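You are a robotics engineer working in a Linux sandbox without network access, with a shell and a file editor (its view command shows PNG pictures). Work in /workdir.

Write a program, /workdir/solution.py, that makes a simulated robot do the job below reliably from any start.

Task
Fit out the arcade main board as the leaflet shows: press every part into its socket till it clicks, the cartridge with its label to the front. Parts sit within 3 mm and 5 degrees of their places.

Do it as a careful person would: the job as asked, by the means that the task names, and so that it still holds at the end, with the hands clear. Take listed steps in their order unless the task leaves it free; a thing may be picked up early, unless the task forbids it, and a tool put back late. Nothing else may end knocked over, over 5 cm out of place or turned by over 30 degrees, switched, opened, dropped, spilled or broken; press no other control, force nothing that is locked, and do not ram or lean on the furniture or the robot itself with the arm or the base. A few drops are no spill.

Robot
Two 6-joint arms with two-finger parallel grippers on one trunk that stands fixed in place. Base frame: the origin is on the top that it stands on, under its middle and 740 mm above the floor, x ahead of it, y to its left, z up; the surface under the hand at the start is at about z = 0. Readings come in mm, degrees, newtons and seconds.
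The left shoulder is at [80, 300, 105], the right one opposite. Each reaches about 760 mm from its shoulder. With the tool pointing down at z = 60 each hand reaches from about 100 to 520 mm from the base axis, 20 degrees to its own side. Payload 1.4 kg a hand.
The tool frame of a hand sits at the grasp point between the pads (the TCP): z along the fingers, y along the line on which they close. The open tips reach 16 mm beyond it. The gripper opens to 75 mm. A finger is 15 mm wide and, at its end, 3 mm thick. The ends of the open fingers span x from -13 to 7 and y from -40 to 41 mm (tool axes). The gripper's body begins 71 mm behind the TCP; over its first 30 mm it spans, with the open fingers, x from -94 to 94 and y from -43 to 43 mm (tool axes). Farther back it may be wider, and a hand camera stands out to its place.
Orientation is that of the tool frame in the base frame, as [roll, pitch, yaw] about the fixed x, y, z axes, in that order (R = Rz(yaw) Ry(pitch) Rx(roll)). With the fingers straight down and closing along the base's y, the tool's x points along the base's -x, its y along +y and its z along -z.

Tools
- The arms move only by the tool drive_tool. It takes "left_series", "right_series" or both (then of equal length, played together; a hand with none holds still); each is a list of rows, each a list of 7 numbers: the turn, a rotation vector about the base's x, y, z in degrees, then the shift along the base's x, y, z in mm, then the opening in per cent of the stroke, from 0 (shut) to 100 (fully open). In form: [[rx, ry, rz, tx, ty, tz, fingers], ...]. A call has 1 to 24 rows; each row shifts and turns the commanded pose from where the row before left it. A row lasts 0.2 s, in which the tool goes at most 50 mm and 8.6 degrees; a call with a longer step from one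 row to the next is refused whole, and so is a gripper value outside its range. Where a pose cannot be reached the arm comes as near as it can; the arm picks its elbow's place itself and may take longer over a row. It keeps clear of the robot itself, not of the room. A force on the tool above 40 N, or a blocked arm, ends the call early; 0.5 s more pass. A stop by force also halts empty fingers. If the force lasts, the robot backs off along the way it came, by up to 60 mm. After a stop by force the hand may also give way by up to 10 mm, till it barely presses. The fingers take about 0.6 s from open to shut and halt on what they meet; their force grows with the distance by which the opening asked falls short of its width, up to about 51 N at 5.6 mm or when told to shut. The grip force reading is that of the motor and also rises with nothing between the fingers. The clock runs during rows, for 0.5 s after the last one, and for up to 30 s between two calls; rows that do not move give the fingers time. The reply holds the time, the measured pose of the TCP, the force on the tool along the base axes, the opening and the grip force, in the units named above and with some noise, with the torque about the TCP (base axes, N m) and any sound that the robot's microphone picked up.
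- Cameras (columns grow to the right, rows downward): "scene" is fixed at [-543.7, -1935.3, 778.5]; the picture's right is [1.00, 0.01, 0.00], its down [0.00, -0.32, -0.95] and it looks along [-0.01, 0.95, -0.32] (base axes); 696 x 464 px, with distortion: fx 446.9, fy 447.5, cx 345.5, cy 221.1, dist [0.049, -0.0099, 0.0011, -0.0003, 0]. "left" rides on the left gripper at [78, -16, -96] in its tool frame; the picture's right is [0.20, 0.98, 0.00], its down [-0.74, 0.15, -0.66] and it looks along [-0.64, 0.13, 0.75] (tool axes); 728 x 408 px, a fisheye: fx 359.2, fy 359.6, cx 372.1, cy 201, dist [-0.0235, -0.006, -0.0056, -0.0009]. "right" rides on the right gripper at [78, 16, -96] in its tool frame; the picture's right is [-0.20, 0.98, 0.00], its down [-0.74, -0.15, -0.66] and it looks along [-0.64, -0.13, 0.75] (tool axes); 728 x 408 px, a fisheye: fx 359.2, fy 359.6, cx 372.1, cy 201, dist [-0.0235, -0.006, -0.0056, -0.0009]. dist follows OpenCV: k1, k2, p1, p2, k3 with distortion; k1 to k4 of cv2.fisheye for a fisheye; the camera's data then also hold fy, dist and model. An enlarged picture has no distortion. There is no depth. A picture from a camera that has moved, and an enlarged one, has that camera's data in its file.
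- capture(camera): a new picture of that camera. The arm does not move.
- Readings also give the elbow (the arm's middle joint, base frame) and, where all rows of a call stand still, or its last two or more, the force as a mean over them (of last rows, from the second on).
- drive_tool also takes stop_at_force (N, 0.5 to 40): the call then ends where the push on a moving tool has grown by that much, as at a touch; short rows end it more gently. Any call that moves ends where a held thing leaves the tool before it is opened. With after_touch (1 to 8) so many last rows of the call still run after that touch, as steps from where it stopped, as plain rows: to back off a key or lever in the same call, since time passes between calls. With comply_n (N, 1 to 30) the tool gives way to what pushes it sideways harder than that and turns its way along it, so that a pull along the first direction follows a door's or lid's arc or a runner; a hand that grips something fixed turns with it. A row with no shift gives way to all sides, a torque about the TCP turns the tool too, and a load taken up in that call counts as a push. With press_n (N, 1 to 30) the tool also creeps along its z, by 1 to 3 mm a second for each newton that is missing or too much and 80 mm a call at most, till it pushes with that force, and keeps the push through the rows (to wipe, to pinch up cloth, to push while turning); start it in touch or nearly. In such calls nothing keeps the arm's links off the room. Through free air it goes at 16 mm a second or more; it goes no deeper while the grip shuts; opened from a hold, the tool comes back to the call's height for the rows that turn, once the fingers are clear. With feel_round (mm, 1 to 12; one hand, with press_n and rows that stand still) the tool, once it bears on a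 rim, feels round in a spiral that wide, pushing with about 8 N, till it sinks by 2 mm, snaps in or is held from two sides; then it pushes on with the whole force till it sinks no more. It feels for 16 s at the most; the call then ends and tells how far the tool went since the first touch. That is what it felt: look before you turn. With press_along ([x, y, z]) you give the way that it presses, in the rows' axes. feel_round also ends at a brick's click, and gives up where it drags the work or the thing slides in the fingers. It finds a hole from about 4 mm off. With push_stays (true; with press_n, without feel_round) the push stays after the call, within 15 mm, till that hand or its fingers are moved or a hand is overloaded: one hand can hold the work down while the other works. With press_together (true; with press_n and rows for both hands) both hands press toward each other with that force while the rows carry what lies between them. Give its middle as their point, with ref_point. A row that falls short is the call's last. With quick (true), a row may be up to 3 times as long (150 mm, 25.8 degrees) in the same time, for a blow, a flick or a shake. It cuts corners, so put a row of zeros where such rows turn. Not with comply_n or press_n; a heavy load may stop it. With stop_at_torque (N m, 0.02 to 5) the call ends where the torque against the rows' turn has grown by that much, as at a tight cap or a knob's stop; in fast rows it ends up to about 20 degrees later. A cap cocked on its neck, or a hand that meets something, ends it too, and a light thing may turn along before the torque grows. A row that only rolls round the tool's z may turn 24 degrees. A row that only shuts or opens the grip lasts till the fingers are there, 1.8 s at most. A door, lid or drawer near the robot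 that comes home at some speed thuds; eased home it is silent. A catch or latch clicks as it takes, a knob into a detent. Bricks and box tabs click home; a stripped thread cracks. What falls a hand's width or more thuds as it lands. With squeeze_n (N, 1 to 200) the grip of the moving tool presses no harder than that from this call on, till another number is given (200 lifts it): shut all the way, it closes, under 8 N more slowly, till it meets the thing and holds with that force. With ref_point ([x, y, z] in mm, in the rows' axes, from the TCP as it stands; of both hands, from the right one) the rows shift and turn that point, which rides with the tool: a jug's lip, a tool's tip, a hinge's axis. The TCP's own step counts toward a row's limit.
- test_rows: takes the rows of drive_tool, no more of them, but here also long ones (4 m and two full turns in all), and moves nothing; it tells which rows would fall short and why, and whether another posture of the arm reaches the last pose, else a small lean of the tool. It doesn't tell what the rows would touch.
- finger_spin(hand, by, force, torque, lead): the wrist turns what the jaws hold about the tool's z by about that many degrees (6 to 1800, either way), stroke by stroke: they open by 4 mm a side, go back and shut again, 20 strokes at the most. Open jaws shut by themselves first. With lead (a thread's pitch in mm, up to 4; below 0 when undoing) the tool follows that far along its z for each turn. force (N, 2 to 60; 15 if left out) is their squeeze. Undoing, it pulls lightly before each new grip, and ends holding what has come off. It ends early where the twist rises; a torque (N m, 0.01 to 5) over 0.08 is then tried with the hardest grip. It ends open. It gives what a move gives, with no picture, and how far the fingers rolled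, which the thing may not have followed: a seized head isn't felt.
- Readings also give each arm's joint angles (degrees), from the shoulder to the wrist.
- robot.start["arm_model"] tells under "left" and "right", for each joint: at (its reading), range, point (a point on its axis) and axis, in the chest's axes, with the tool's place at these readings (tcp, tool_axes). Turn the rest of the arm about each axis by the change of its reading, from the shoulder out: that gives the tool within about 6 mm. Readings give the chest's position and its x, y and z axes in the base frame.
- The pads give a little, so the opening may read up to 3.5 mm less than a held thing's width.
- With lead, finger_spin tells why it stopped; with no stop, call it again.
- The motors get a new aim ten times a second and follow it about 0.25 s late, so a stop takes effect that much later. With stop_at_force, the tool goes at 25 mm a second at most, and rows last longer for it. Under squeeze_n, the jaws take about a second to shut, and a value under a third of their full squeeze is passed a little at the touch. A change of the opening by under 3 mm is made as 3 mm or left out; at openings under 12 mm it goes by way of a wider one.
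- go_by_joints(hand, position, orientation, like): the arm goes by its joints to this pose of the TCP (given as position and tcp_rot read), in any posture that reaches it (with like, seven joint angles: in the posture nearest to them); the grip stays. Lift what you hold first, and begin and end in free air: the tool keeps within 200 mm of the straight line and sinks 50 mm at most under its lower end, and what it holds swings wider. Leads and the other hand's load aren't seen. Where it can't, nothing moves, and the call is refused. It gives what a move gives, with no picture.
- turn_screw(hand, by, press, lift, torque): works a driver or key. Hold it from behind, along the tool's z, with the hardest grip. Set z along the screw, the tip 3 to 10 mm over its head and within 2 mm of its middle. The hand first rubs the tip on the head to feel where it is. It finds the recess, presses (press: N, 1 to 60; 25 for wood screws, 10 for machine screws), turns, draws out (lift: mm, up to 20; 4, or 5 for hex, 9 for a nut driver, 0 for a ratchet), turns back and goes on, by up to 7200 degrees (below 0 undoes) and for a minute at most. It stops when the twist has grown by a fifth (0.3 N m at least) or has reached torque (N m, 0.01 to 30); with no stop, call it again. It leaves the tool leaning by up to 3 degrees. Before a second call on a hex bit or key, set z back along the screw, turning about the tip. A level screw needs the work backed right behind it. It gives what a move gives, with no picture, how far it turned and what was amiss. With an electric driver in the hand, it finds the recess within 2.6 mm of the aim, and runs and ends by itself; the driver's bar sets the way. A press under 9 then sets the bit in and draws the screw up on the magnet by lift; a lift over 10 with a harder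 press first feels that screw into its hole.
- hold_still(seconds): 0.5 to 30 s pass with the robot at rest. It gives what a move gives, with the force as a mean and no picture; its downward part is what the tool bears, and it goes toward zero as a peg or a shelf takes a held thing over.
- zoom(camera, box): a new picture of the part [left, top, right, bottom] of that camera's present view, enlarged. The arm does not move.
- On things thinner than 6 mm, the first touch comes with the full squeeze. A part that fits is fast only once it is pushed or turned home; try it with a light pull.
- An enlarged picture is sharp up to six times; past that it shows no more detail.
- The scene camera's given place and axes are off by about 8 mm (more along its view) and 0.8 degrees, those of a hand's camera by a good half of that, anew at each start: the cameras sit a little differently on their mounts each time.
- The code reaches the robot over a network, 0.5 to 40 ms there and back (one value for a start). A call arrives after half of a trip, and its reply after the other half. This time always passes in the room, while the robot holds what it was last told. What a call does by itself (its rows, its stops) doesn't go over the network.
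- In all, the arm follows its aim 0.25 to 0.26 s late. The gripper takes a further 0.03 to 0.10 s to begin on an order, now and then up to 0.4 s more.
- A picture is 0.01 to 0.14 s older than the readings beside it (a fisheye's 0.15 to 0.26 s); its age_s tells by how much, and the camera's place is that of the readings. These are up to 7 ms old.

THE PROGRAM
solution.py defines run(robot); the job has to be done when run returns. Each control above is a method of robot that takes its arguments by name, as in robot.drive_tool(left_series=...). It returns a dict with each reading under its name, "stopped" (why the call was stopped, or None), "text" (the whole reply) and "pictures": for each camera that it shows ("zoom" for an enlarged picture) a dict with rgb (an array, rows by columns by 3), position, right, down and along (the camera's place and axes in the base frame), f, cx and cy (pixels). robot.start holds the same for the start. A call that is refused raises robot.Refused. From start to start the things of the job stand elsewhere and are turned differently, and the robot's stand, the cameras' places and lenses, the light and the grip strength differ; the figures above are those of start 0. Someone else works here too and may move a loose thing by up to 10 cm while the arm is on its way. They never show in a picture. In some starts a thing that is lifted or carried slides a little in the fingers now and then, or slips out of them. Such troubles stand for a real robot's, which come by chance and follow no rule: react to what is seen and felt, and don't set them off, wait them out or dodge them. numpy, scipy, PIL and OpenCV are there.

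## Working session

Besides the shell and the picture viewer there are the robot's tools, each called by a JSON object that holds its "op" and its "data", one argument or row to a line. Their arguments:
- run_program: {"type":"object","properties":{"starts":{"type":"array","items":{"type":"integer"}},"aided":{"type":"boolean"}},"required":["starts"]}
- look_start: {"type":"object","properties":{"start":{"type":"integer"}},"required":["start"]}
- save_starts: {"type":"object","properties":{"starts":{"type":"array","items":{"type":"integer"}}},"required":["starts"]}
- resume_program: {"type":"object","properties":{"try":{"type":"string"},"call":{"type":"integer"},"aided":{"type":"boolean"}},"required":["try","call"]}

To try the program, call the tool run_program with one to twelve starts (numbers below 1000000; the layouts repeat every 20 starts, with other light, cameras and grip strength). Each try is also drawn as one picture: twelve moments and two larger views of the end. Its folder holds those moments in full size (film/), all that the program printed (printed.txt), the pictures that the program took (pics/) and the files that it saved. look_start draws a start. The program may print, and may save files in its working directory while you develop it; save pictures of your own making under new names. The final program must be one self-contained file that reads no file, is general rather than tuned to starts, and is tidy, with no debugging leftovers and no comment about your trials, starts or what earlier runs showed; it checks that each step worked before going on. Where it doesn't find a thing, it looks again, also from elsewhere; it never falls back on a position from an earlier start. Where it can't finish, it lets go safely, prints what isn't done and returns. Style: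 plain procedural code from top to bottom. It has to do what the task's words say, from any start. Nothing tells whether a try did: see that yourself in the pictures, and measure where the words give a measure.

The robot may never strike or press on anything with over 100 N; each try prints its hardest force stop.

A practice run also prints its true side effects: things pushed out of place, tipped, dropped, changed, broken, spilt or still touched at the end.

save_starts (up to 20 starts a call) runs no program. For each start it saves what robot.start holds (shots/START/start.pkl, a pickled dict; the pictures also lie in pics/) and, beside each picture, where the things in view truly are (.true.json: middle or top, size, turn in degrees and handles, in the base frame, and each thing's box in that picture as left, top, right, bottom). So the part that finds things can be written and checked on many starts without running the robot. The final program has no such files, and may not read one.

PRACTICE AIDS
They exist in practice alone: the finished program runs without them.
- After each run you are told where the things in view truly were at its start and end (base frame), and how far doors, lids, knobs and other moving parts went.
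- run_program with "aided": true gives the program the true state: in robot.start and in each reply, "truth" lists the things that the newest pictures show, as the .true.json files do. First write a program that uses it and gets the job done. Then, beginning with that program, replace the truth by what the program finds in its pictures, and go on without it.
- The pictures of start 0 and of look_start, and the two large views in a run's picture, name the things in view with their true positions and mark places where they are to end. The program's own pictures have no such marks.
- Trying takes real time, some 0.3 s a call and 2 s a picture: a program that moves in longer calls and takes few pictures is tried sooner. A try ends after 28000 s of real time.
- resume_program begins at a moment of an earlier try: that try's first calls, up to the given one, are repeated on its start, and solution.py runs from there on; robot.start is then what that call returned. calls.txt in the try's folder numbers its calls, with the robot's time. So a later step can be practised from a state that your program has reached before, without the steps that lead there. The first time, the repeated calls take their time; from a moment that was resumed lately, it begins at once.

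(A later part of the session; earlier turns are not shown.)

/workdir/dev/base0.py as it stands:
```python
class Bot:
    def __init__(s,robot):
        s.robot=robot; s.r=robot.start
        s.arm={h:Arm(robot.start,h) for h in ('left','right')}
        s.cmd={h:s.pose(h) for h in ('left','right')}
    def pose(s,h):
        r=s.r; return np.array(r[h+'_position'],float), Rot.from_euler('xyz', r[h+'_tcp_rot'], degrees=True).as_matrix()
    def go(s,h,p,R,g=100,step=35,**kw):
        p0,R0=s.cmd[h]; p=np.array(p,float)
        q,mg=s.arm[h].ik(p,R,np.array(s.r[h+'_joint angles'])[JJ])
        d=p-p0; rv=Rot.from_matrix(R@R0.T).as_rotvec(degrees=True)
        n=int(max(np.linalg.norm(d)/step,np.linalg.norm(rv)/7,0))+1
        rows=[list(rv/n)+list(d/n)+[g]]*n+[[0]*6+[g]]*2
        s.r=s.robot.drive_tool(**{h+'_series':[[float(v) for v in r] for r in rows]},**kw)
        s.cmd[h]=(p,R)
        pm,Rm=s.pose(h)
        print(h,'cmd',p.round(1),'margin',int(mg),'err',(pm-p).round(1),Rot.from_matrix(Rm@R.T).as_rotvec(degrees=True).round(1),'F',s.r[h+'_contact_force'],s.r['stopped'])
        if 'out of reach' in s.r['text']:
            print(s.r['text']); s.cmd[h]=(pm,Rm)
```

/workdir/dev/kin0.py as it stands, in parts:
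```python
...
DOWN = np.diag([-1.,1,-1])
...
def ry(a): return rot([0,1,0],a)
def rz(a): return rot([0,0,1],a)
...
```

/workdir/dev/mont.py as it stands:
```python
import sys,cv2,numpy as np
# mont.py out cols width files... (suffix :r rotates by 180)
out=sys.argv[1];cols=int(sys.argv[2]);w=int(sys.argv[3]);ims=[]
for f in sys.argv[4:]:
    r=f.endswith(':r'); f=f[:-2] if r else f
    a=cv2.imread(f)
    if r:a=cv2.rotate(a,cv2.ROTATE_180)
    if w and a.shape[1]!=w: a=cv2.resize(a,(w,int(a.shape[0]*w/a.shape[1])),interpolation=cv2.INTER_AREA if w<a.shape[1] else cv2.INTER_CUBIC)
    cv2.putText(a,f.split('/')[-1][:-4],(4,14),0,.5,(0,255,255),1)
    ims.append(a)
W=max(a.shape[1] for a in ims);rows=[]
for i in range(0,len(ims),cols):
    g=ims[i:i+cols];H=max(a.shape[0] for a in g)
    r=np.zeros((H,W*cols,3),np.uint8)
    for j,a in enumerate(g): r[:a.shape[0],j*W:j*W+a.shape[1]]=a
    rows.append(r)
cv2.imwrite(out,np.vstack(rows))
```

View /workdir/v/a.png

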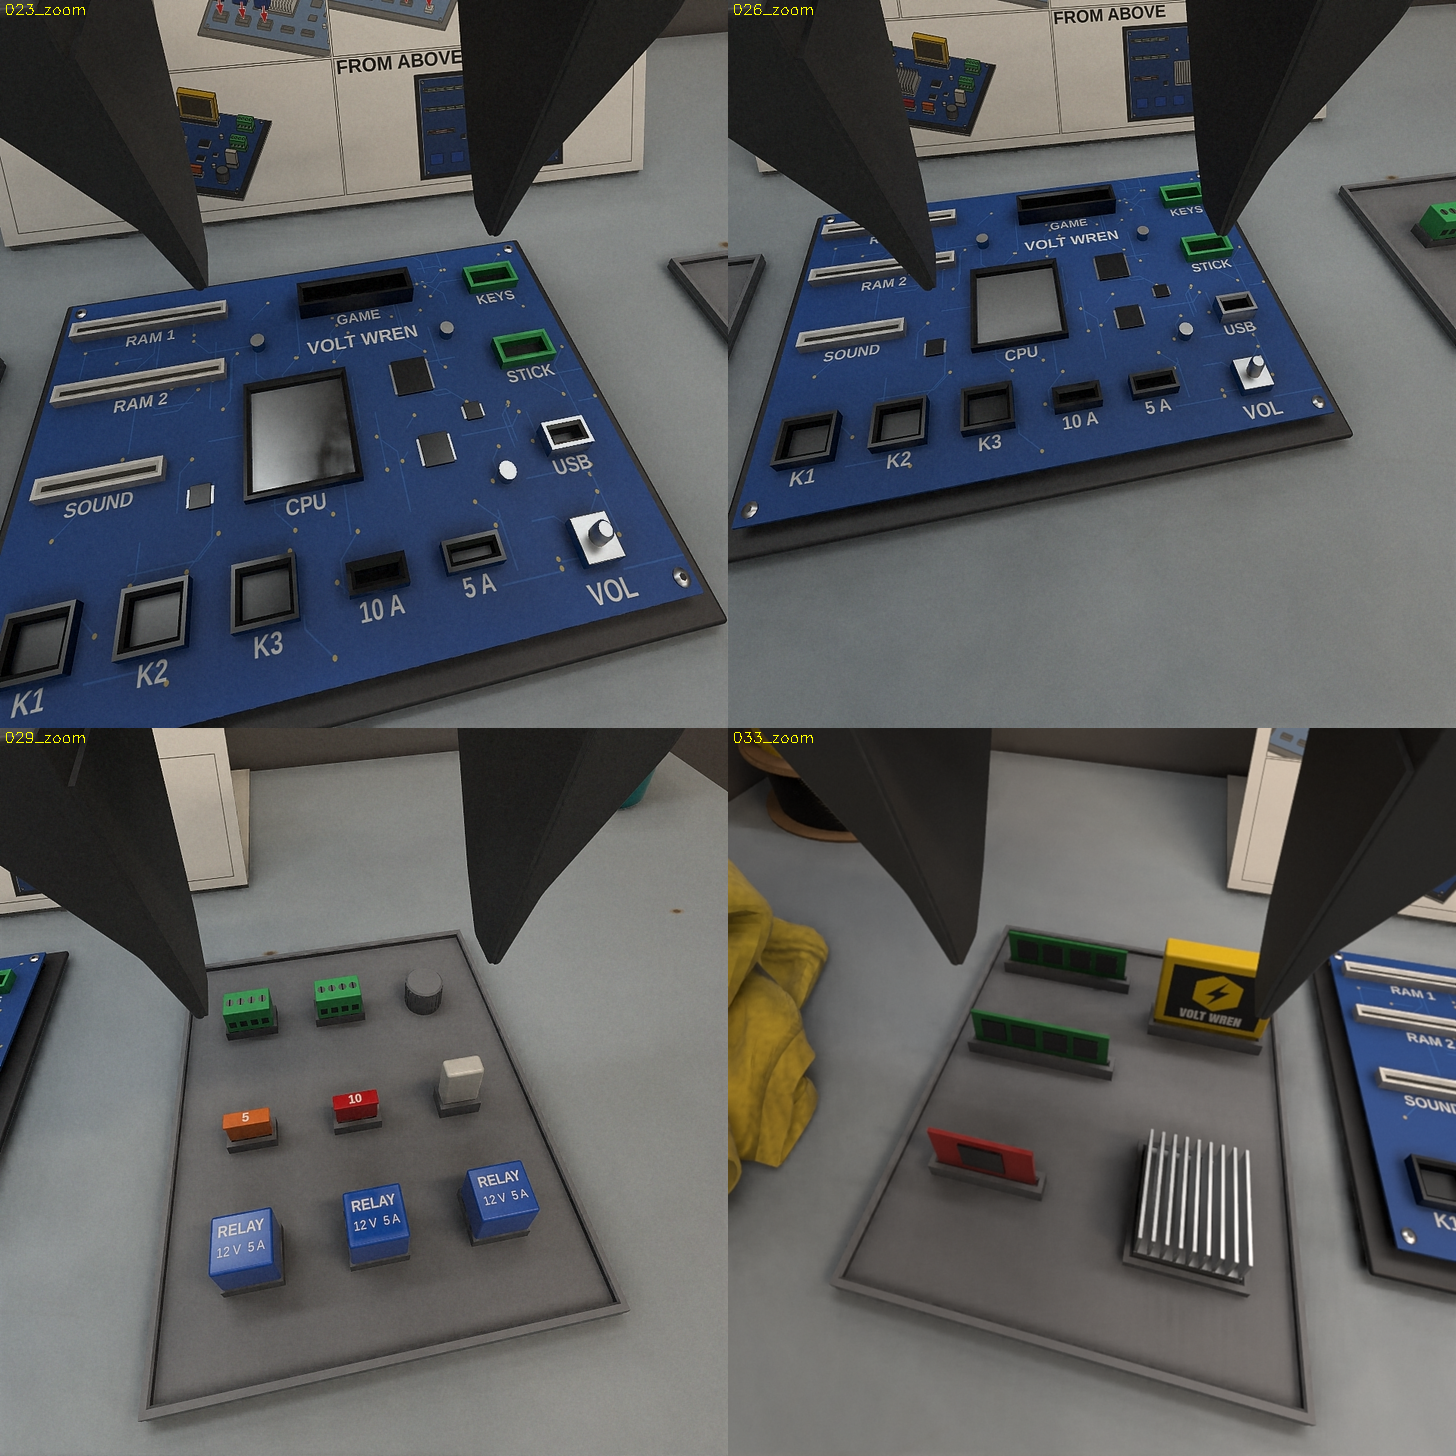

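View /workdir/v/b.png

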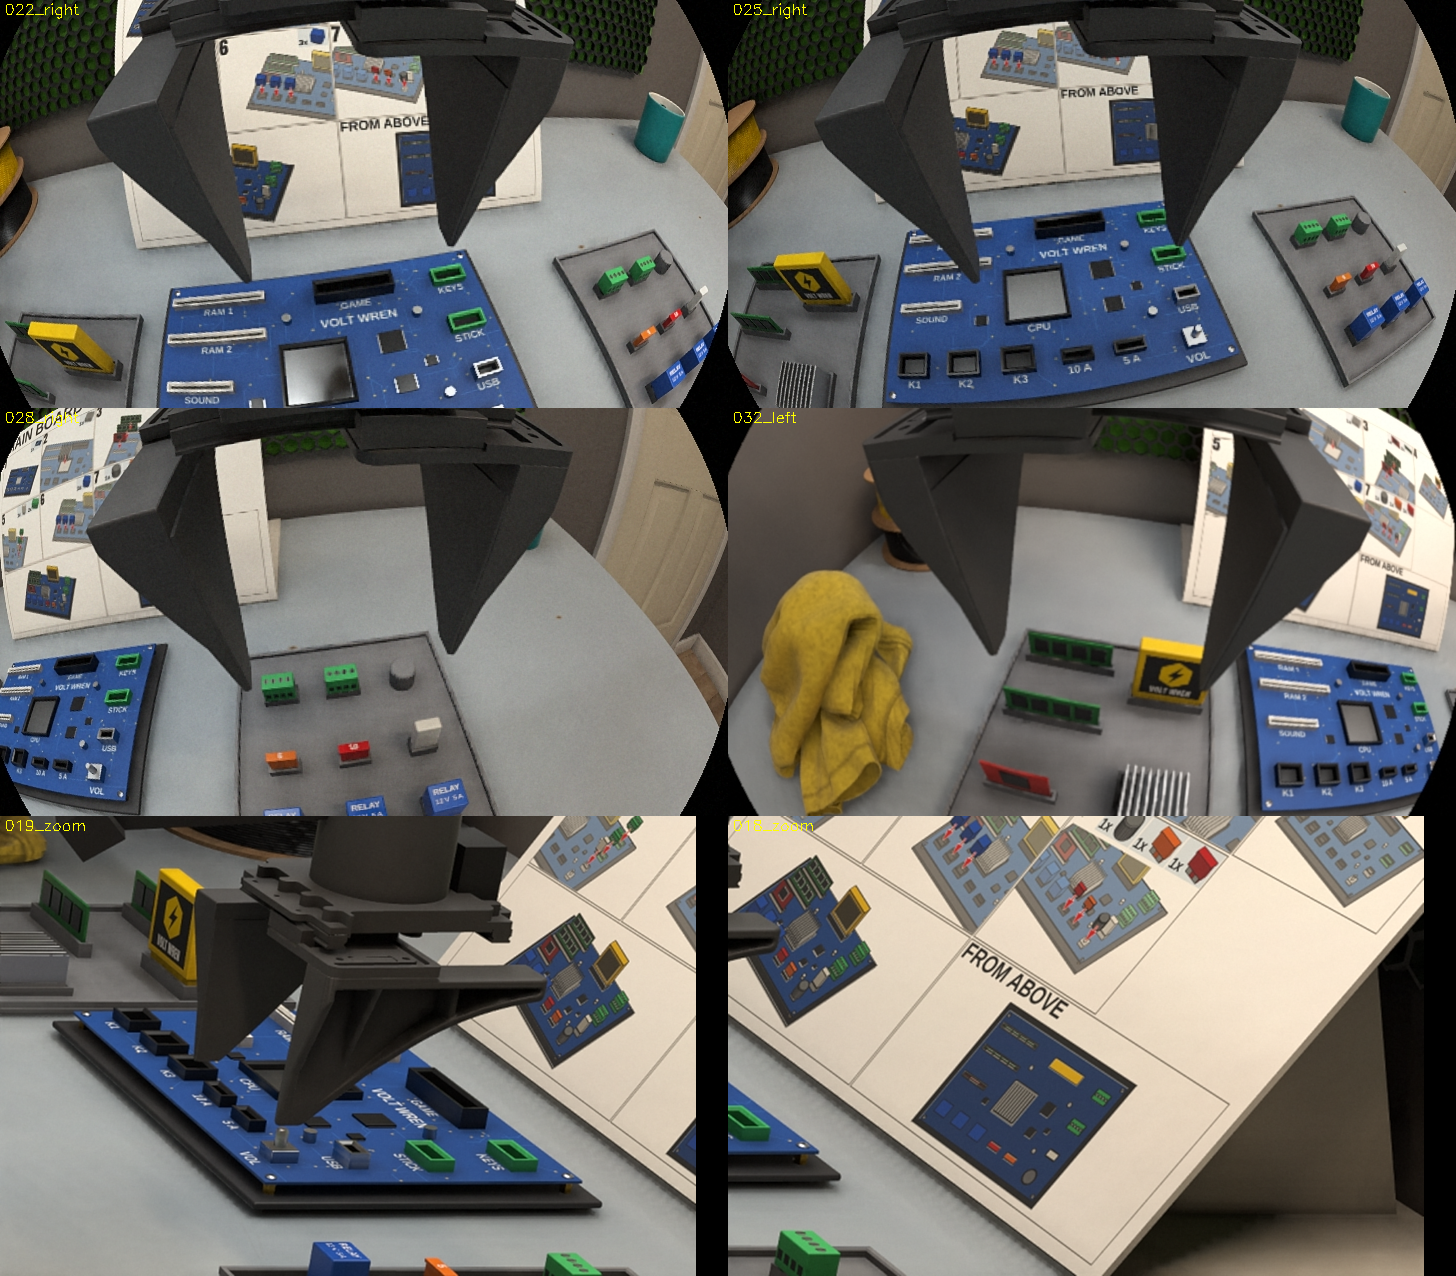

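```bash
cd /workdir; cat > dev/e3.py <<'EOF'
def run(robot):
    b=Bot(robot); log=[]
    def snap(h,box,tag):
        p=robot.zoom(camera=h,box=box)['pictures']['zoom']
        log.append((tag,h,{k:v for k,v in b.r.items() if k not in('pictures','arm_model')},p,b.cmd[h]))
    W=[212,0,532,280]; N=[292,90,452,230]; T=[272,0,472,130]
    b.go('left',[300,330,130],DOWN)
    for (x,y,z,yaw,tilt) in [(400,-53,140,0,0),(440,-53,100,0,0),(400,0,90,0,0),(400,-110,90,0,0),(460,-110,80,0,0),(450,10,80,0,-8),(390,-53,80,0,0),
                             (400,-20,110,90,0),(440,-90,80,90,0),(370,-90,80,90,0),(370,40,80,90,0),(440,40,70,90,0),(400,-53,110,0,0),(400,-90,110,-60,0),(400,-140,80,-60,0),(440,-10,80,-60,0)]:
        b.go('right',[x,y,z],rz(yaw)@ry(tilt)@DOWN)
        snap('right',W,'board'); snap('right',T,'boardT')
    b.go('right',[400,-53,100],DOWN)
    for g in (100,70,40,20,0):
        b.go('right',[400,-53,100],DOWN,g=g); b.r=robot.hold_still(seconds=1); snap('right',W,'finger')
    b.go('right',[400,-53,100],DOWN,g=100)
    p=np.array([400,-53,80.])
    b.go('right',p,DOWN); snap('right',W,'step')
    for ax in range(3):
        for d in (1,1,1,1,1,-1,-1,-1,-1,-1,-1):
            p[ax]+=d
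            b.go('right',p,DOWN); snap('right',W,'step')
    for (x,y,z,yaw,tilt) in [(370,-345,130,0,0),(350,-345,90,0,0),(440,-345,80,0,0),(370,-310,110,90,0),(400,-330,80,90,0),(340,-330,80,90,0),(370,-380,110,-90,0)]:
        b.go('right',[x,y,z],rz(yaw)@ry(tilt)@DOWN)
        snap('right',W,'tray'); snap('right',T,'trayT')
    b.go('right',[300,-330,130],DOWN)
    for (x,y,z,yaw,tilt) in [(370,185,130,0,0),(350,185,110,0,0),(440,185,110,0,0),(370,230,120,80,0),(400,230,110,80,0),(370,140,120,-90,0)]:
        b.go('left',[x,y,z],rz(yaw)@ry(tilt)@DOWN)
        snap('left',W,'ltray'); snap('left',T,'ltrayT')
    pickle.dump(log,open('log.pkl','wb'))
EOF
cat dev/kin0.py dev/base0.py dev/e3.py > solution.py
```

```text
(no output)
```

{"op": "run_program", "data": {
  "starts": [0]
}}

```text
start 0: the program crashed; ended at 97 s after 153 calls; force stops 0; side effects: none; picture: runs/005_start0/film.png
truly, at the start (base frame, mm): arcade main board middle [408.0, -53.0, 16.0], turned -89.0 degrees; volume knob middle [420.0, -393.0, 14.0], turned -90.0 degrees; large heat sink middle [325.0, 143.0, 17.0], turned -90.0 degrees; memory card middle [436.0, 221.0, 21.0], turned -90.0 degrees; memory card middle [380.0, 221.0, 21.0], turned -90.0 degrees; sound card middle [320.0, 227.0, 23.0], turned -90.0 degrees; blue relay middle [310.0, -297.0, 20.0], turned -90.0 degrees; blue relay middle [310.0, -345.0, 20.0], turned -90.0 degrees; blue relay middle [310.0, -393.0, 20.0], turned -90.0 degrees; red fuse middle [358.0, -345.0, 16.0], turned -90.0 degrees; orange fuse middle [358.0, -297.0, 16.0], turned -90.0 degrees; terminal plug middle [420.0, -297.0, 17.0], turned -90.0 degrees; terminal plug middle [420.0, -345.0, 17.0], turned -90.0 degrees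; wireless dongle middle [358.0, -393.0, 23.0], turned -90.0 degrees; game cartridge middle [415.0, 140.0, 36.0], turned -90.0 degrees; component tray middle [370.0, -345.0, 7.0], turned -90.0 degrees
truly, at the end (base frame, mm): arcade main board middle [408.0, -53.0, 16.0], turned -89.0 degrees; volume knob middle [420.0, -393.0, 14.0], turned -90.0 degrees; large heat sink middle [325.0, 143.0, 17.0], turned -90.0 degrees; memory card middle [436.0, 221.0, 21.0], turned -90.0 degrees; memory card middle [380.0, 221.0, 21.0], turned -90.0 degrees; sound card middle [320.0, 227.0, 23.0], turned -90.0 degrees; blue relay middle [310.0, -297.0, 20.0], turned -90.0 degrees; blue relay middle [310.0, -345.0, 20.0], turned -90.0 degrees; blue relay middle [310.0, -393.0, 20.0], turned -90.0 degrees; red fuse middle [358.0, -345.0, 16.0], turned -90.0 degrees; orange fuse middle [358.0, -297.0, 16.0], turned -90.0 degrees; terminal plug middle [420.0, -297.0, 17.0], turned -90.0 degrees; terminal plug middle [420.0, -345.0, 17.0], turned -90.0 degrees; wireless dongle middle [358.0, -393.0, 23.0], turned -90.0 degrees; game cartridge middle [415.0, 140.0, 36.0], turned -90.0 degrees; component tray middle [370.0, -345.0, 7.0], turned -90.0 degrees
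n 5 err [-3.1 -2.9  1.6] [ 0.2  0.9 -0.5] F [1.1, 0.9, -0.1] None
right cmd [399. -54.  82.] margin 5 err [-3.3 -3.   0.8] [ 0.2  0.9 -0.5] F [-0.3, 0.2, -0.1] None
right cmd [399. -54.  83.] margin 5 err [-2.6 -3.2  2.2] [ 0.3  0.7 -0.5] F [-0.6, 0.9, 0.0] None
right cmd [399. -54.  84.] margin 4 err [-2.8 -3.3  1.6] [ 0.3  0.7 -0.5] F [-0.3, -0.8, -1.2] None
right cmd [399. -54.  85.] margin 4 err [-2.  -2.3  3.5] [ 0.5  0.4 -0.5] F [1.4, 0.7, -0.2] None
right cmd [399. -54.  84.] margin 4 err [-2.4 -2.8  3.9] [ 0.4  0.5 -0.5] F [1.2, 1.3, 0.7] None
right cmd [399. -54.  83.] margin 5 err [-3.  -3.5  3.3] [ 0.3  0.7 -0.5] F [2.0, 1.7, 1.0] None
right cmd [399. -54.  82.] margin 5 err [-2.8 -3.6  2.9] [ 0.2  0.8 -0.5] F [1.4, 1.9, 1.3] None
right cmd [399. -54.  81.] margin 5 err [-2.7 -3.3  3.8] [ 0.3  0.7 -0.5] F [1.5, 1.6, 0.6] None
right cmd [399. -54.  80.] margin 5 err [-3.2 -3.3  2.8] [ 0.2  0.8 -0.5] F [2.0, 2.2, 0.9] None
right cmd [399. -54.  79.] margin 6 err [-3.  -3.2  3.8] [ 0.3  0.8 -0.5] F [1.8, 1.3, -0.5] None
right cmd [ 370. -345.  130.] margin 8 err [ 0.8 -4.2  5.2] [ 0.   0.6 -0.6] F [-0.8, 0.2, -0.2] None
right cmd [ 350. -345.   90.] margin 18 err [-0.8 -5.2  5.4] [ 0.   0.9 -0.5] F [2.7, 0.6, 1.1] None
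right cmd [ 440. -345.   80.] margin 11 err [-0.9 -5.4  6.1] [ 0.   0.1 -0.4] F [-3.0, 0.3, -1.5] None
right cmd [ 370. -310.  110.] margin 15 err [-0.2 -3.8  4.4] [-0.2  0.6 -1.2] F [1.2, -1.0, 0.6] None
right cmd [ 400. -330.   80.] margin 20 err [-2.8 -2.4  5.6] [-0.2  0.5 -0.4] F [-2.0, -0.6, -1.2] None
right cmd [ 340. -330.   80.] margin 22 err [-1.5 -3.9  4.1] [-0.3  0.8 -0.2] F [1.2, -0.7, 0.4] None
Traceback (most recent call last):
  File "solution.py", line 79, in run
    b.go('right',[x,y,z],rz(yaw)@ry(tilt)@DOWN)
    ~~~~^^^^^^^^^^^^^^^^^^^^^^^^^^^^^^^^^^^^^^^
  File "solution.py", line 51, in go
    s.r=s.robot.drive_tool(**{h+'_series':[[float(v) for v in r] for r in rows]},**kw)
        ~~~~~~~~~~~~~~~~~~^^^^^^^^^^^^^^^^^^^^^^^^^^^^^^^^^^^^^^^^^^^^^^^^^^^^^^^^^^^^
Refused: the rows must be a list of 1 to 24 entries
```

```bash
cd /workdir; ls -la runs/005_start0
```

```text
total 1244
drwxr-xr-x 4 agent agent    4096 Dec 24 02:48 .
drwxr-xr-x 6 agent agent    4096 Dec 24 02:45 ..
-rw-r--r-- 1 agent agent    2716 Jan  1  1970 calls.txt
drwxr-xr-x 2 agent agent    4096 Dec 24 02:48 film
-rw-r--r-- 1 agent agent 1228257 Jan  1  1970 film.png
drwxr-xr-x 2 agent agent    4096 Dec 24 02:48 pics
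-rw-r--r-- 1 agent agent   15303 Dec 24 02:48 printed.txt
-rw-r--r-- 1 agent agent    4565 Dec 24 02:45 solution.py
```

```bash
cd /workdir; cut -c1-130 runs/005_start0/printed.txt | sed -n 1,62p; ls runs/005_start0/pics/*.png | xargs -n1 basename | tr '\n' ' '; cat runs/005_start0/pics/003_zoom.json
```

```text
left cmd [300. 330. 130.] margin 11 err [ 3.3 -0.2 -1.2] [-0.1  0.2  0.1] F [0.4, 0.1, -0.7] None
right cmd [400. -53. 140.] margin -18 err [ -1.3 -80.6  -7.2] [ 0.3 -0.2  0. ] F [-6.4, -3.7, -3.3] None
clock: 3.2
left_position: [303.1, 329.8, 128.8]
left_tcp_rot: [-179.9, -0.2, -179.9]
left_contact_force: [1.7, 0.7, 1.8]
left_ft_torque: [0.03, -0.02, 0.03]
left_grip_width: 74.9
left_grip_force: 0.0
left_joint angles: [-6.0, 3.8, 0.0, 99.9, 76.6, 89.9, -5.8]
left_elbow: [97.0, 303.9, 368.1]
right_position: [398.7, -133.6, 132.8]
right_tcp_rot: [179.7, 0.2, 180.0]
right_contact_force: [-6.4, -3.7, -3.3]
right_ft_torque: [0.04, -0.04, 0.04]
right_grip_width: 74.9
right_grip_force: 0.0
right_joint angles: [23.4, 34.3, 0.0, 58.0, 87.4, 89.8, 23.4]
right_elbow: [214.9, -233.0, 323.0]
right hand out of reach, approached as far as the arm can: row 5 (row 5: joint 4 at its end (1 is at the shoulder); short by 13.0 
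right joints allow a turn about the tool's z of: [90.0, -150.0]
chest position: [0.0, 0.1, 105.0]
chest axes: [[1.0, 0.0001, 0.0], [-0.0001, 1.0, 0.0], [0.0, 0.0, 1.0]]
right cmd [440. -53. 100.] margin -99 err [-33.7 -65.2  24.5] [ 0.4 -0.3  0. ] F [-4.8, -3.5, -3.3] None
clock: 4.0
left_position: [303.1, 329.8, 128.8]
left_tcp_rot: [-179.9, -0.2, -179.9]
left_contact_force: [1.2, -0.4, 0.4]
left_ft_torque: [-0.02, 0.02, 0.02]
left_grip_width: 74.9
left_grip_force: 0.0
left_joint angles: [-6.0, 3.8, 0.0, 99.9, 76.6, 89.9, -5.8]
left_elbow: [97.0, 303.9, 368.1]
right_position: [406.3, -118.2, 124.5]
right_tcp_rot: [179.6, 0.3, -180.0]
right_contact_force: [-4.8, -3.5, -3.3]
right_ft_torque: [0.03, -0.03, 0.0]
right_grip_width: 74.9
right_grip_force: 0.1
right_joint angles: [24.8, 37.8, 0.0, 54.2, 87.6, 89.7, 24.9]
right_elbow: [225.1, -223.9, 314.0]
right hand out of reach, approached as far as the arm can: row 1 (row 1: joint 4 at its end (1 is at the shoulder); short by 11.0 
right joints allow a turn about the tool's z of: [90.0, -20.0]
chest position: [0.0, 0.1, 105.0]
chest axes: [[1.0, 0.0, 0.0], [0.0, 1.0, 0.0], [0.0, 0.0, 1.0]]
right cmd [400.   0.  90.] margin -99 err [  3.8 -58.   16.1] [ 1.1 -1.   0.1] F [-1.4, -2.7, -2.1] None
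clock: 5.1
left_position: [302.4, 330.1, 128.5]
left_tcp_rot: [-179.9, -0.3, -179.9]
left_contact_force: [1.2, 0.6, 1.1]
left_ft_torque: [0.01, 0.02, 0.02]
left_grip_width: 74.9
left_grip_force: 0.1
left_joint angles: [-6.0, 3.8, 0.0, 100.0, 76.6, 89.9, -5.9]
left_elbow: [97.0, 303.9, 368.1]
right_position: [403.8, -58.0, 106.1]
right_tcp_rot: [178.9, 1.0, -179.9]
right_contact_force: [-1.4, -2.7, -2.1]
right_ft_torque: [0.05, -0.01, 0.02]
right_grip_width: 74.9
right_grip_force: 0.1
right_joint angles: [31.8, 44.5, 0.0, 47.0, 87.2, 89.6, 31.8]
000_left.png 000_right.png 000_scene.png 003_zoom.png 004_zoom.png 006_zoom.png 007_zoom.png 010_zoom.png 011_zoom.png 013_zoom.png 014_zoom.png 016_zoom.png 017_zoom.png 019_zoom.png 020_zoom.png 022_zoom.png 023_zoom.png 026_zoom.png 027_zoom.png 029_zoom.png 030_zoom.png 032_zoom.png 033_zoom.png 036_zoom.png 037_zoom.png 039_zoom.png 040_zoom.png 042_zoom.png 043_zoom.png 046_zoom.png 047_zoom.png 049_zoom.png 050_zoom.png 052_zoom.png 053_zoom.png 058_zoom.png 062_zoom.png 065_zoom.png 069_zoom.png 072_zoom.png 076_zoom.png 078_zoom.png 080_zoom.png 082_zoom.png 084_zoom.png 087_zoom.png 089_zoom.png 091_zoom.png 093_zoom.png 095_zoom.png 098_zoom.png 100_zoom.png 102_zoom.png 104_zoom.png 106_zoom.png 109_zoom.png 111_zoom.png 113_zoom.png 115_zoom.png 117_zoom.png 120_zoom.png 122_zoom.png 124_zoom.png 126_zoom.png 128_zoom.png 131_zoom.png 133_zoom.png 135_zoom.png 137_zoom.png 139_zoom.png 142_zoom.png 144_zoom.png 146_zoom.png 148_zoom.png 151_zoom.png 152_zoom.png 154_zoom.png 155_zoom.png 157_zoom.png 158_zoom.png 161_zoom.png 162_zoom.png 164_zoom.png 165_zoom.png 167_zoom.png 168_zoom.png {"position": [319.7, -118.5, 230.1], "right": [0.2044, 0.9789, 0.0053], "down": [0.7353, -0.1571, 0.6593], "along": [0.6462, -0.1309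, -0.7519], "f": 658.6, "cx": 364.2, "cy": 512.7, "age_s": 0.171}
```

```bash
cd /workdir; grep cmd runs/005_start0/printed.txt | cut -c1-110 | sed -n 5,57p;  P=runs/005_start0/pics; python3 dev/mont.py v/a.png 2 0 $P/014_zoom.png:r $P/020_zoom.png:r $P/030_zoom.png:r $P/072_zoom.png:r
```

```text
right cmd [ 400. -110.   90.] margin 8 err [-1.5 -1.9 -3.3] [-0.6  1.1 -0.6] F [2.7, 1.7, 0.3] None
right cmd [ 460. -110.   80.] margin -4 err [-9.   0.1 -2.4] [-0.1 -0.5 -0.2] F [-6.3, -2.2, -2.6] None
right cmd [450.  10.  80.] margin -99 err [  0.9 -72.5  -1.7] [ 0.7  3.7 -0.2] F [-4.6, -2.5, -1.9] None
right cmd [390. -53.  80.] margin 7 err [-4.6 -3.8 -1.2] [-1.3  1.4  0.1] F [1.6, 1.7, 1.4] None
right cmd [400. -20. 110.] margin -9 err [-11.2 -23.  -19.7] [ -0.6  -0.9 -59.1] F [-2.0, -2.2, -1.2] None
right cmd [440. -90.  80.] margin 5 err [-3.1 -0.7 -3.4] [-1.   0.3  0.3] F [-0.8, 0.2, -0.5] None
right cmd [370. -90.  80.] margin 15 err [-0.3 -2.2 -3.5] [-1.   0.4  0.4] F [1.7, 0.7, -0.6] None
right cmd [370.  40.  80.] margin -99 err [ -2.5 -22.5  -3.8] [-0.3 -0.5  0.4] F [-4.4, -4.7, -2.3] None
right cmd [440.  40.  70.] margin -99 err [-65.9 -17.1   5.8] [ 0.8 -1.2  0.3] F [5.4, 6.4, 1.2] None
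right cmd [400. -53. 110.] margin -3 err [-25.3  65.3 -36. ] [-0.3 -0.8 80.5] F [-3.8, -4.5, -1.3] None
right cmd [400. -90. 110.] margin 8 err [-3.4 -3.5  3. ] [ 0.3  0.1 -0.2] F [-2.9, -0.8, -1.1] None
right cmd [ 400. -140.   80.] margin 17 err [-2.8 -3.   2.5] [ 0.3 -0.1 -0.4] F [0.7, 0.6, 0.3] None
right cmd [440. -10.  80.] margin 0 err [-2.1 -4.7  7. ] [ 0.9 -0.5 -0.3] F [-4.1, -2.4, -2.3] None
right cmd [400. -53. 100.] margin 0 err [ 1.6 -2.8  1.2] [ 0.8 -0.  -0.8] F [3.8, 0.9, 0.3] None
right cmd [400. -53. 100.] margin 0 err [ 1.6 -2.8  1.2] [ 0.8 -0.  -0.8] F [2.1, 1.4, 0.6] None
right cmd [400. -53. 100.] margin 0 err [ 1.2 -2.9  1.2] [ 0.8 -0.  -0.6] F [1.0, 0.7, -0.6] None
right cmd [400. -53. 100.] margin 0 err [ 0.9 -3.6  1.4] [ 0.6 -0.1 -0.6] F [2.0, 0.9, 0.3] None
right cmd [400. -53. 100.] margin 0 err [ 0.9 -3.6  1.4] [ 0.8 -0.  -0.7] F [2.0, 0.7, 0.7] None
right cmd [400. -53. 100.] margin 0 err [ 0.3 -4.2  1.3] [ 0.6 -0.  -0.5] F [2.1, 1.1, 1.0] None
right cmd [400. -53. 100.] margin 0 err [-0.6 -4.4  1.7] [ 0.7  0.1 -0.4] F [2.3, 1.3, 0.7] None
right cmd [400. -53.  80.] margin 5 err [-2.6 -5.3  3.5] [ 0.3  0.7 -0.5] F [1.6, 1.5, 1.0] None
right cmd [401. -53.  80.] margin 5 err [-3.2 -5.3  4.3] [ 0.4  0.6 -0.5] F [-1.3, -1.7, -0.4] None
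right cmd [402. -53.  80.] margin 5 err [-2.  -4.5  5.7] [ 0.6  0.2 -0.5] F [-2.4, -1.3, -0.7] None
right cmd [403. -53.  80.] margin 4 err [-2.2 -4.   6.1] [ 0.6  0.2 -0.6] F [-2.2, -1.7, -0.4] None
right cmd [404. -53.  80.] margin 4 err [-3.2 -4.   6.1] [ 0.6  0.2 -0.6] F [-1.3, -1.0, -0.6] None
right cmd [405. -53.  80.] margin 4 err [-2.4 -3.2  6.2] [ 0.6  0.2 -0.6] F [-3.2, -1.3, -1.2] None
right cmd [404. -53.  80.] margin 4 err [-1.7 -2.6  6.1] [ 0.7  0.1 -0.5] F [0.8, -0.1, 1.0] None
right cmd [403. -53.  80.] margin 4 err [-2.4 -3.4  4.4] [ 0.4  0.5 -0.5] F [-0.3, -0.9, -0.6] None
right cmd [402. -53.  80.] margin 5 err [-2.7 -4.2  2.3] [ 0.2  0.8 -0.5] F [1.7, 1.8, 0.5] None
right cmd [401. -53.  80.] margin 5 err [-1.8 -4.2  2.3] [ 0.2  0.8 -0.5] F [2.1, 1.6, 0.1] None
right cmd [400. -53.  80.] margin 5 err [-1.5 -4.4  1.9] [ 0.2  0.8 -0.5] F [3.3, 1.0, 0.8] None
right cmd [399. -53.  80.] margin 5 err [-1.1 -4.6  2.8] [ 0.2  0.9 -0.5] F [1.7, 0.7, 0.1] None
right cmd [399. -52.  80.] margin 5 err [-1.2 -5.6  2.8] [ 0.2  0.9 -0.5] F [2.8, 1.3, 0.6] None
right cmd [399. -51.  80.] margin 5 err [-1.6 -6.1  2.9] [ 0.2  0.9 -0.5] F [1.0, -0.3, 0.2] None
right cmd [399. -50.  80.] margin 5 err [-2.5 -6.   2.6] [ 0.2  0.9 -0.4] F [0.1, -0.8, -0.2] None
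right cmd [399. -49.  80.] margin 5 err [-1.5 -5.3  4.6] [ 0.5  0.5 -0.4] F [-1.7, -1.0, -0.8] None
right cmd [399. -48.  80.] margin 4 err [-2.2 -5.   4.7] [ 0.5  0.5 -0.4] F [-1.4, -2.0, -0.8] None
right cmd [399. -49.  80.] margin 5 err [-2.3 -4.1  4.6] [ 0.5  0.5 -0.4] F [-5.2, -3.7, -2.1] None
right cmd [399. -50.  80.] margin 5 err [-2.  -3.7  4.6] [ 0.5  0.4 -0.5] F [0.5, 1.2, 0.5] None
right cmd [399. -51.  80.] margin 5 err [-2.8 -3.8  2.9] [ 0.3  0.8 -0.5] F [1.9, 1.5, 0.4] None
right cmd [399. -52.  80.] margin 5 err [-3.5 -3.8  2.6] [ 0.2  0.9 -0.6] F [-0.4, -0.3, 1.5] None
right cmd [399. -53.  80.] margin 5 err [-3.1 -3.2  2.7] [ 0.2  0.8 -0.5] F [1.6, 1.9, -0.4] None
right cmd [399. -54.  80.] margin 5 err [-3.  -2.7  2.6] [ 0.2  0.8 -0.5] F [2.2, 1.5, 0.4] None
right cmd [399. -54.  81.] margin 5 err [-3.1 -2.9  1.6] [ 0.2  0.9 -0.5] F [1.1, 0.9, -0.1] None
right cmd [399. -54.  82.] margin 5 err [-3.3 -3.   0.8] [ 0.2  0.9 -0.5] F [-0.3, 0.2, -0.1] None
right cmd [399. -54.  83.] margin 5 err [-2.6 -3.2  2.2] [ 0.3  0.7 -0.5] F [-0.6, 0.9, 0.0] None
right cmd [399. -54.  84.] margin 4 err [-2.8 -3.3  1.6] [ 0.3  0.7 -0.5] F [-0.3, -0.8, -1.2] None
right cmd [399. -54.  85.] margin 4 err [-2.  -2.3  3.5] [ 0.5  0.4 -0.5] F [1.4, 0.7, -0.2] None
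right cmd [399. -54.  84.] margin 4 err [-2.4 -2.8  3.9] [ 0.4  0.5 -0.5] F [1.2, 1.3, 0.7] None
right cmd [399. -54.  83.] margin 5 err [-3.  -3.5  3.3] [ 0.3  0.7 -0.5] F [2.0, 1.7, 1.0] None
right cmd [399. -54.  82.] margin 5 err [-2.8 -3.6  2.9] [ 0.2  0.8 -0.5] F [1.4, 1.9, 1.3] None
right cmd [399. -54.  81.] margin 5 err [-2.7 -3.3  3.8] [ 0.3  0.7 -0.5] F [1.5, 1.6, 0.6] None
right cmd [399. -54.  80.] margin 5 err [-3.2 -3.3  2.8] [ 0.2  0.8 -0.5] F [2.0, 2.2, 0.9] None
```

View /workdir/v/a.png

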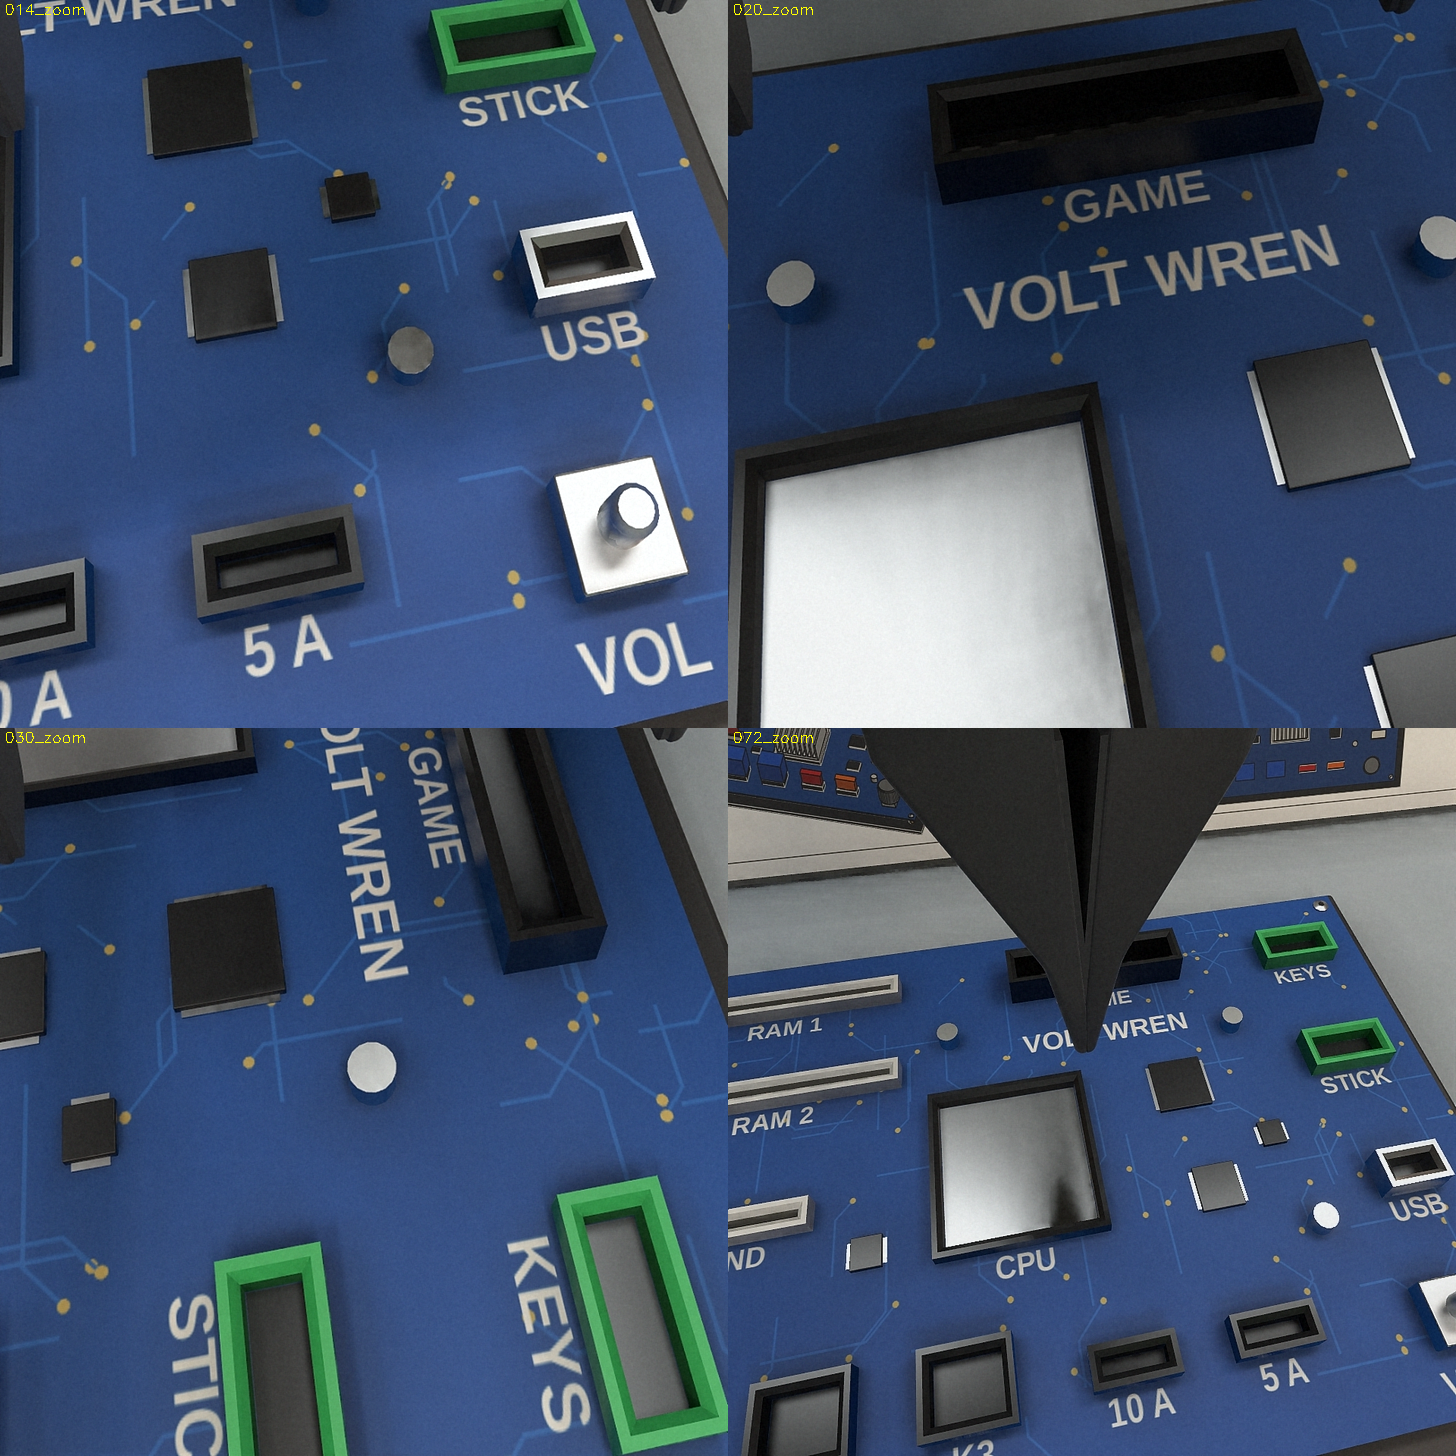

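```bash
cd /workdir; cat > dev/vis.py <<'EOF'
import numpy as np, cv2, json, glob, pickle
from scipy.spatial.transform import Rotation as Rot
from scipy.optimize import least_squares
def load(f):
    p=json.load(open(f[:-4]+'.json')); p['rgb']=cv2.imread(f)[:,:,::-1].copy(); return p
def T_(R,t):
    T=np.eye(4);T[:3,:3]=R;T[:3,3]=t;return T
def camT(p):
    u,_,v=np.linalg.svd(np.array([p['right'],p['down'],p['along']]).T); return T_(u@v,p['position'])
def K_(p): return np.array([[p['f'],0,p['cx']],[0,p.get('fy',p['f']),p['cy']],[0,0,1.]])
def inv(T): return np.linalg.inv(T)
def ap(T,X): return np.asarray(X,float)@T[:3,:3].T+T[:3,3]
def proj(p,Tco,X):
    c=ap(Tco,X); return c[...,:2]/c[...,2:]*p['f']+[p['cx'],p['cy']]
def v2T(v): return T_(Rot.from_rotvec(v[:3]).as_matrix(),v[3:])
def T2v(T): return np.r_[Rot.from_matrix(T[:3,:3]).as_rotvec(),T[:3,3]]
def Rz(a): return Rot.from_euler('z',a,degrees=True).as_matrix()
def ortho(p,Tco,z,x0,x1,y0,y1,s,img=None):
    X,Y=np.meshgrid(x0+(np.arange(int((x1-x0)*s))+.5)/s,y1-(np.arange(int((y1-y0)*s))+.5)/s)
    uv=proj(p,Tco,np.dstack([X,Y,np.full_like(X,z)])).astype(np.float32)
    return cv2.remap(p['rgb'] if img is None else img,uv[...,0],uv[...,1],cv2.INTER_LINEAR)
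def back(p,Tco,uv,z):
    To=inv(Tco); d=np.c_[(np.atleast_2d(uv)-[p['cx'],p['cy']])/p['f'],np.ones(len(np.atleast_2d(uv)))]@To[:3,:3].T
    return To[:3,3]+d*((z-To[2,3])/d[:,2])[:,None]
def save(f,rgb): cv2.imwrite(f,np.ascontiguousarray(rgb[:,:,::-1]))
EOF
cat > dev/b1.py <<'EOF'
from vis import *
p=load('../runs/004_start0/pics/026_zoom.png')
uv=727-np.array([[818-728,216],[1350-18-728,415]]+[[0,0]]*0,float)
im=cv2.rotate(p['rgb'],cv2.ROTATE_180)
TB=T_(Rz(-89),[408,-53,0])
o=ortho(p,inv(camT(p))@TB,14,-150,150,-110,110,3)
p2=load('../runs/004_start0/pics/023_zoom.png')
o2=ortho(p2,inv(camT(p2))@TB,14,-150,150,-110,110,3)
save('../v/a.png',np.vstack([o,o2]))
EOF
cd dev; python3 b1.py
```

```text
(no output)
```

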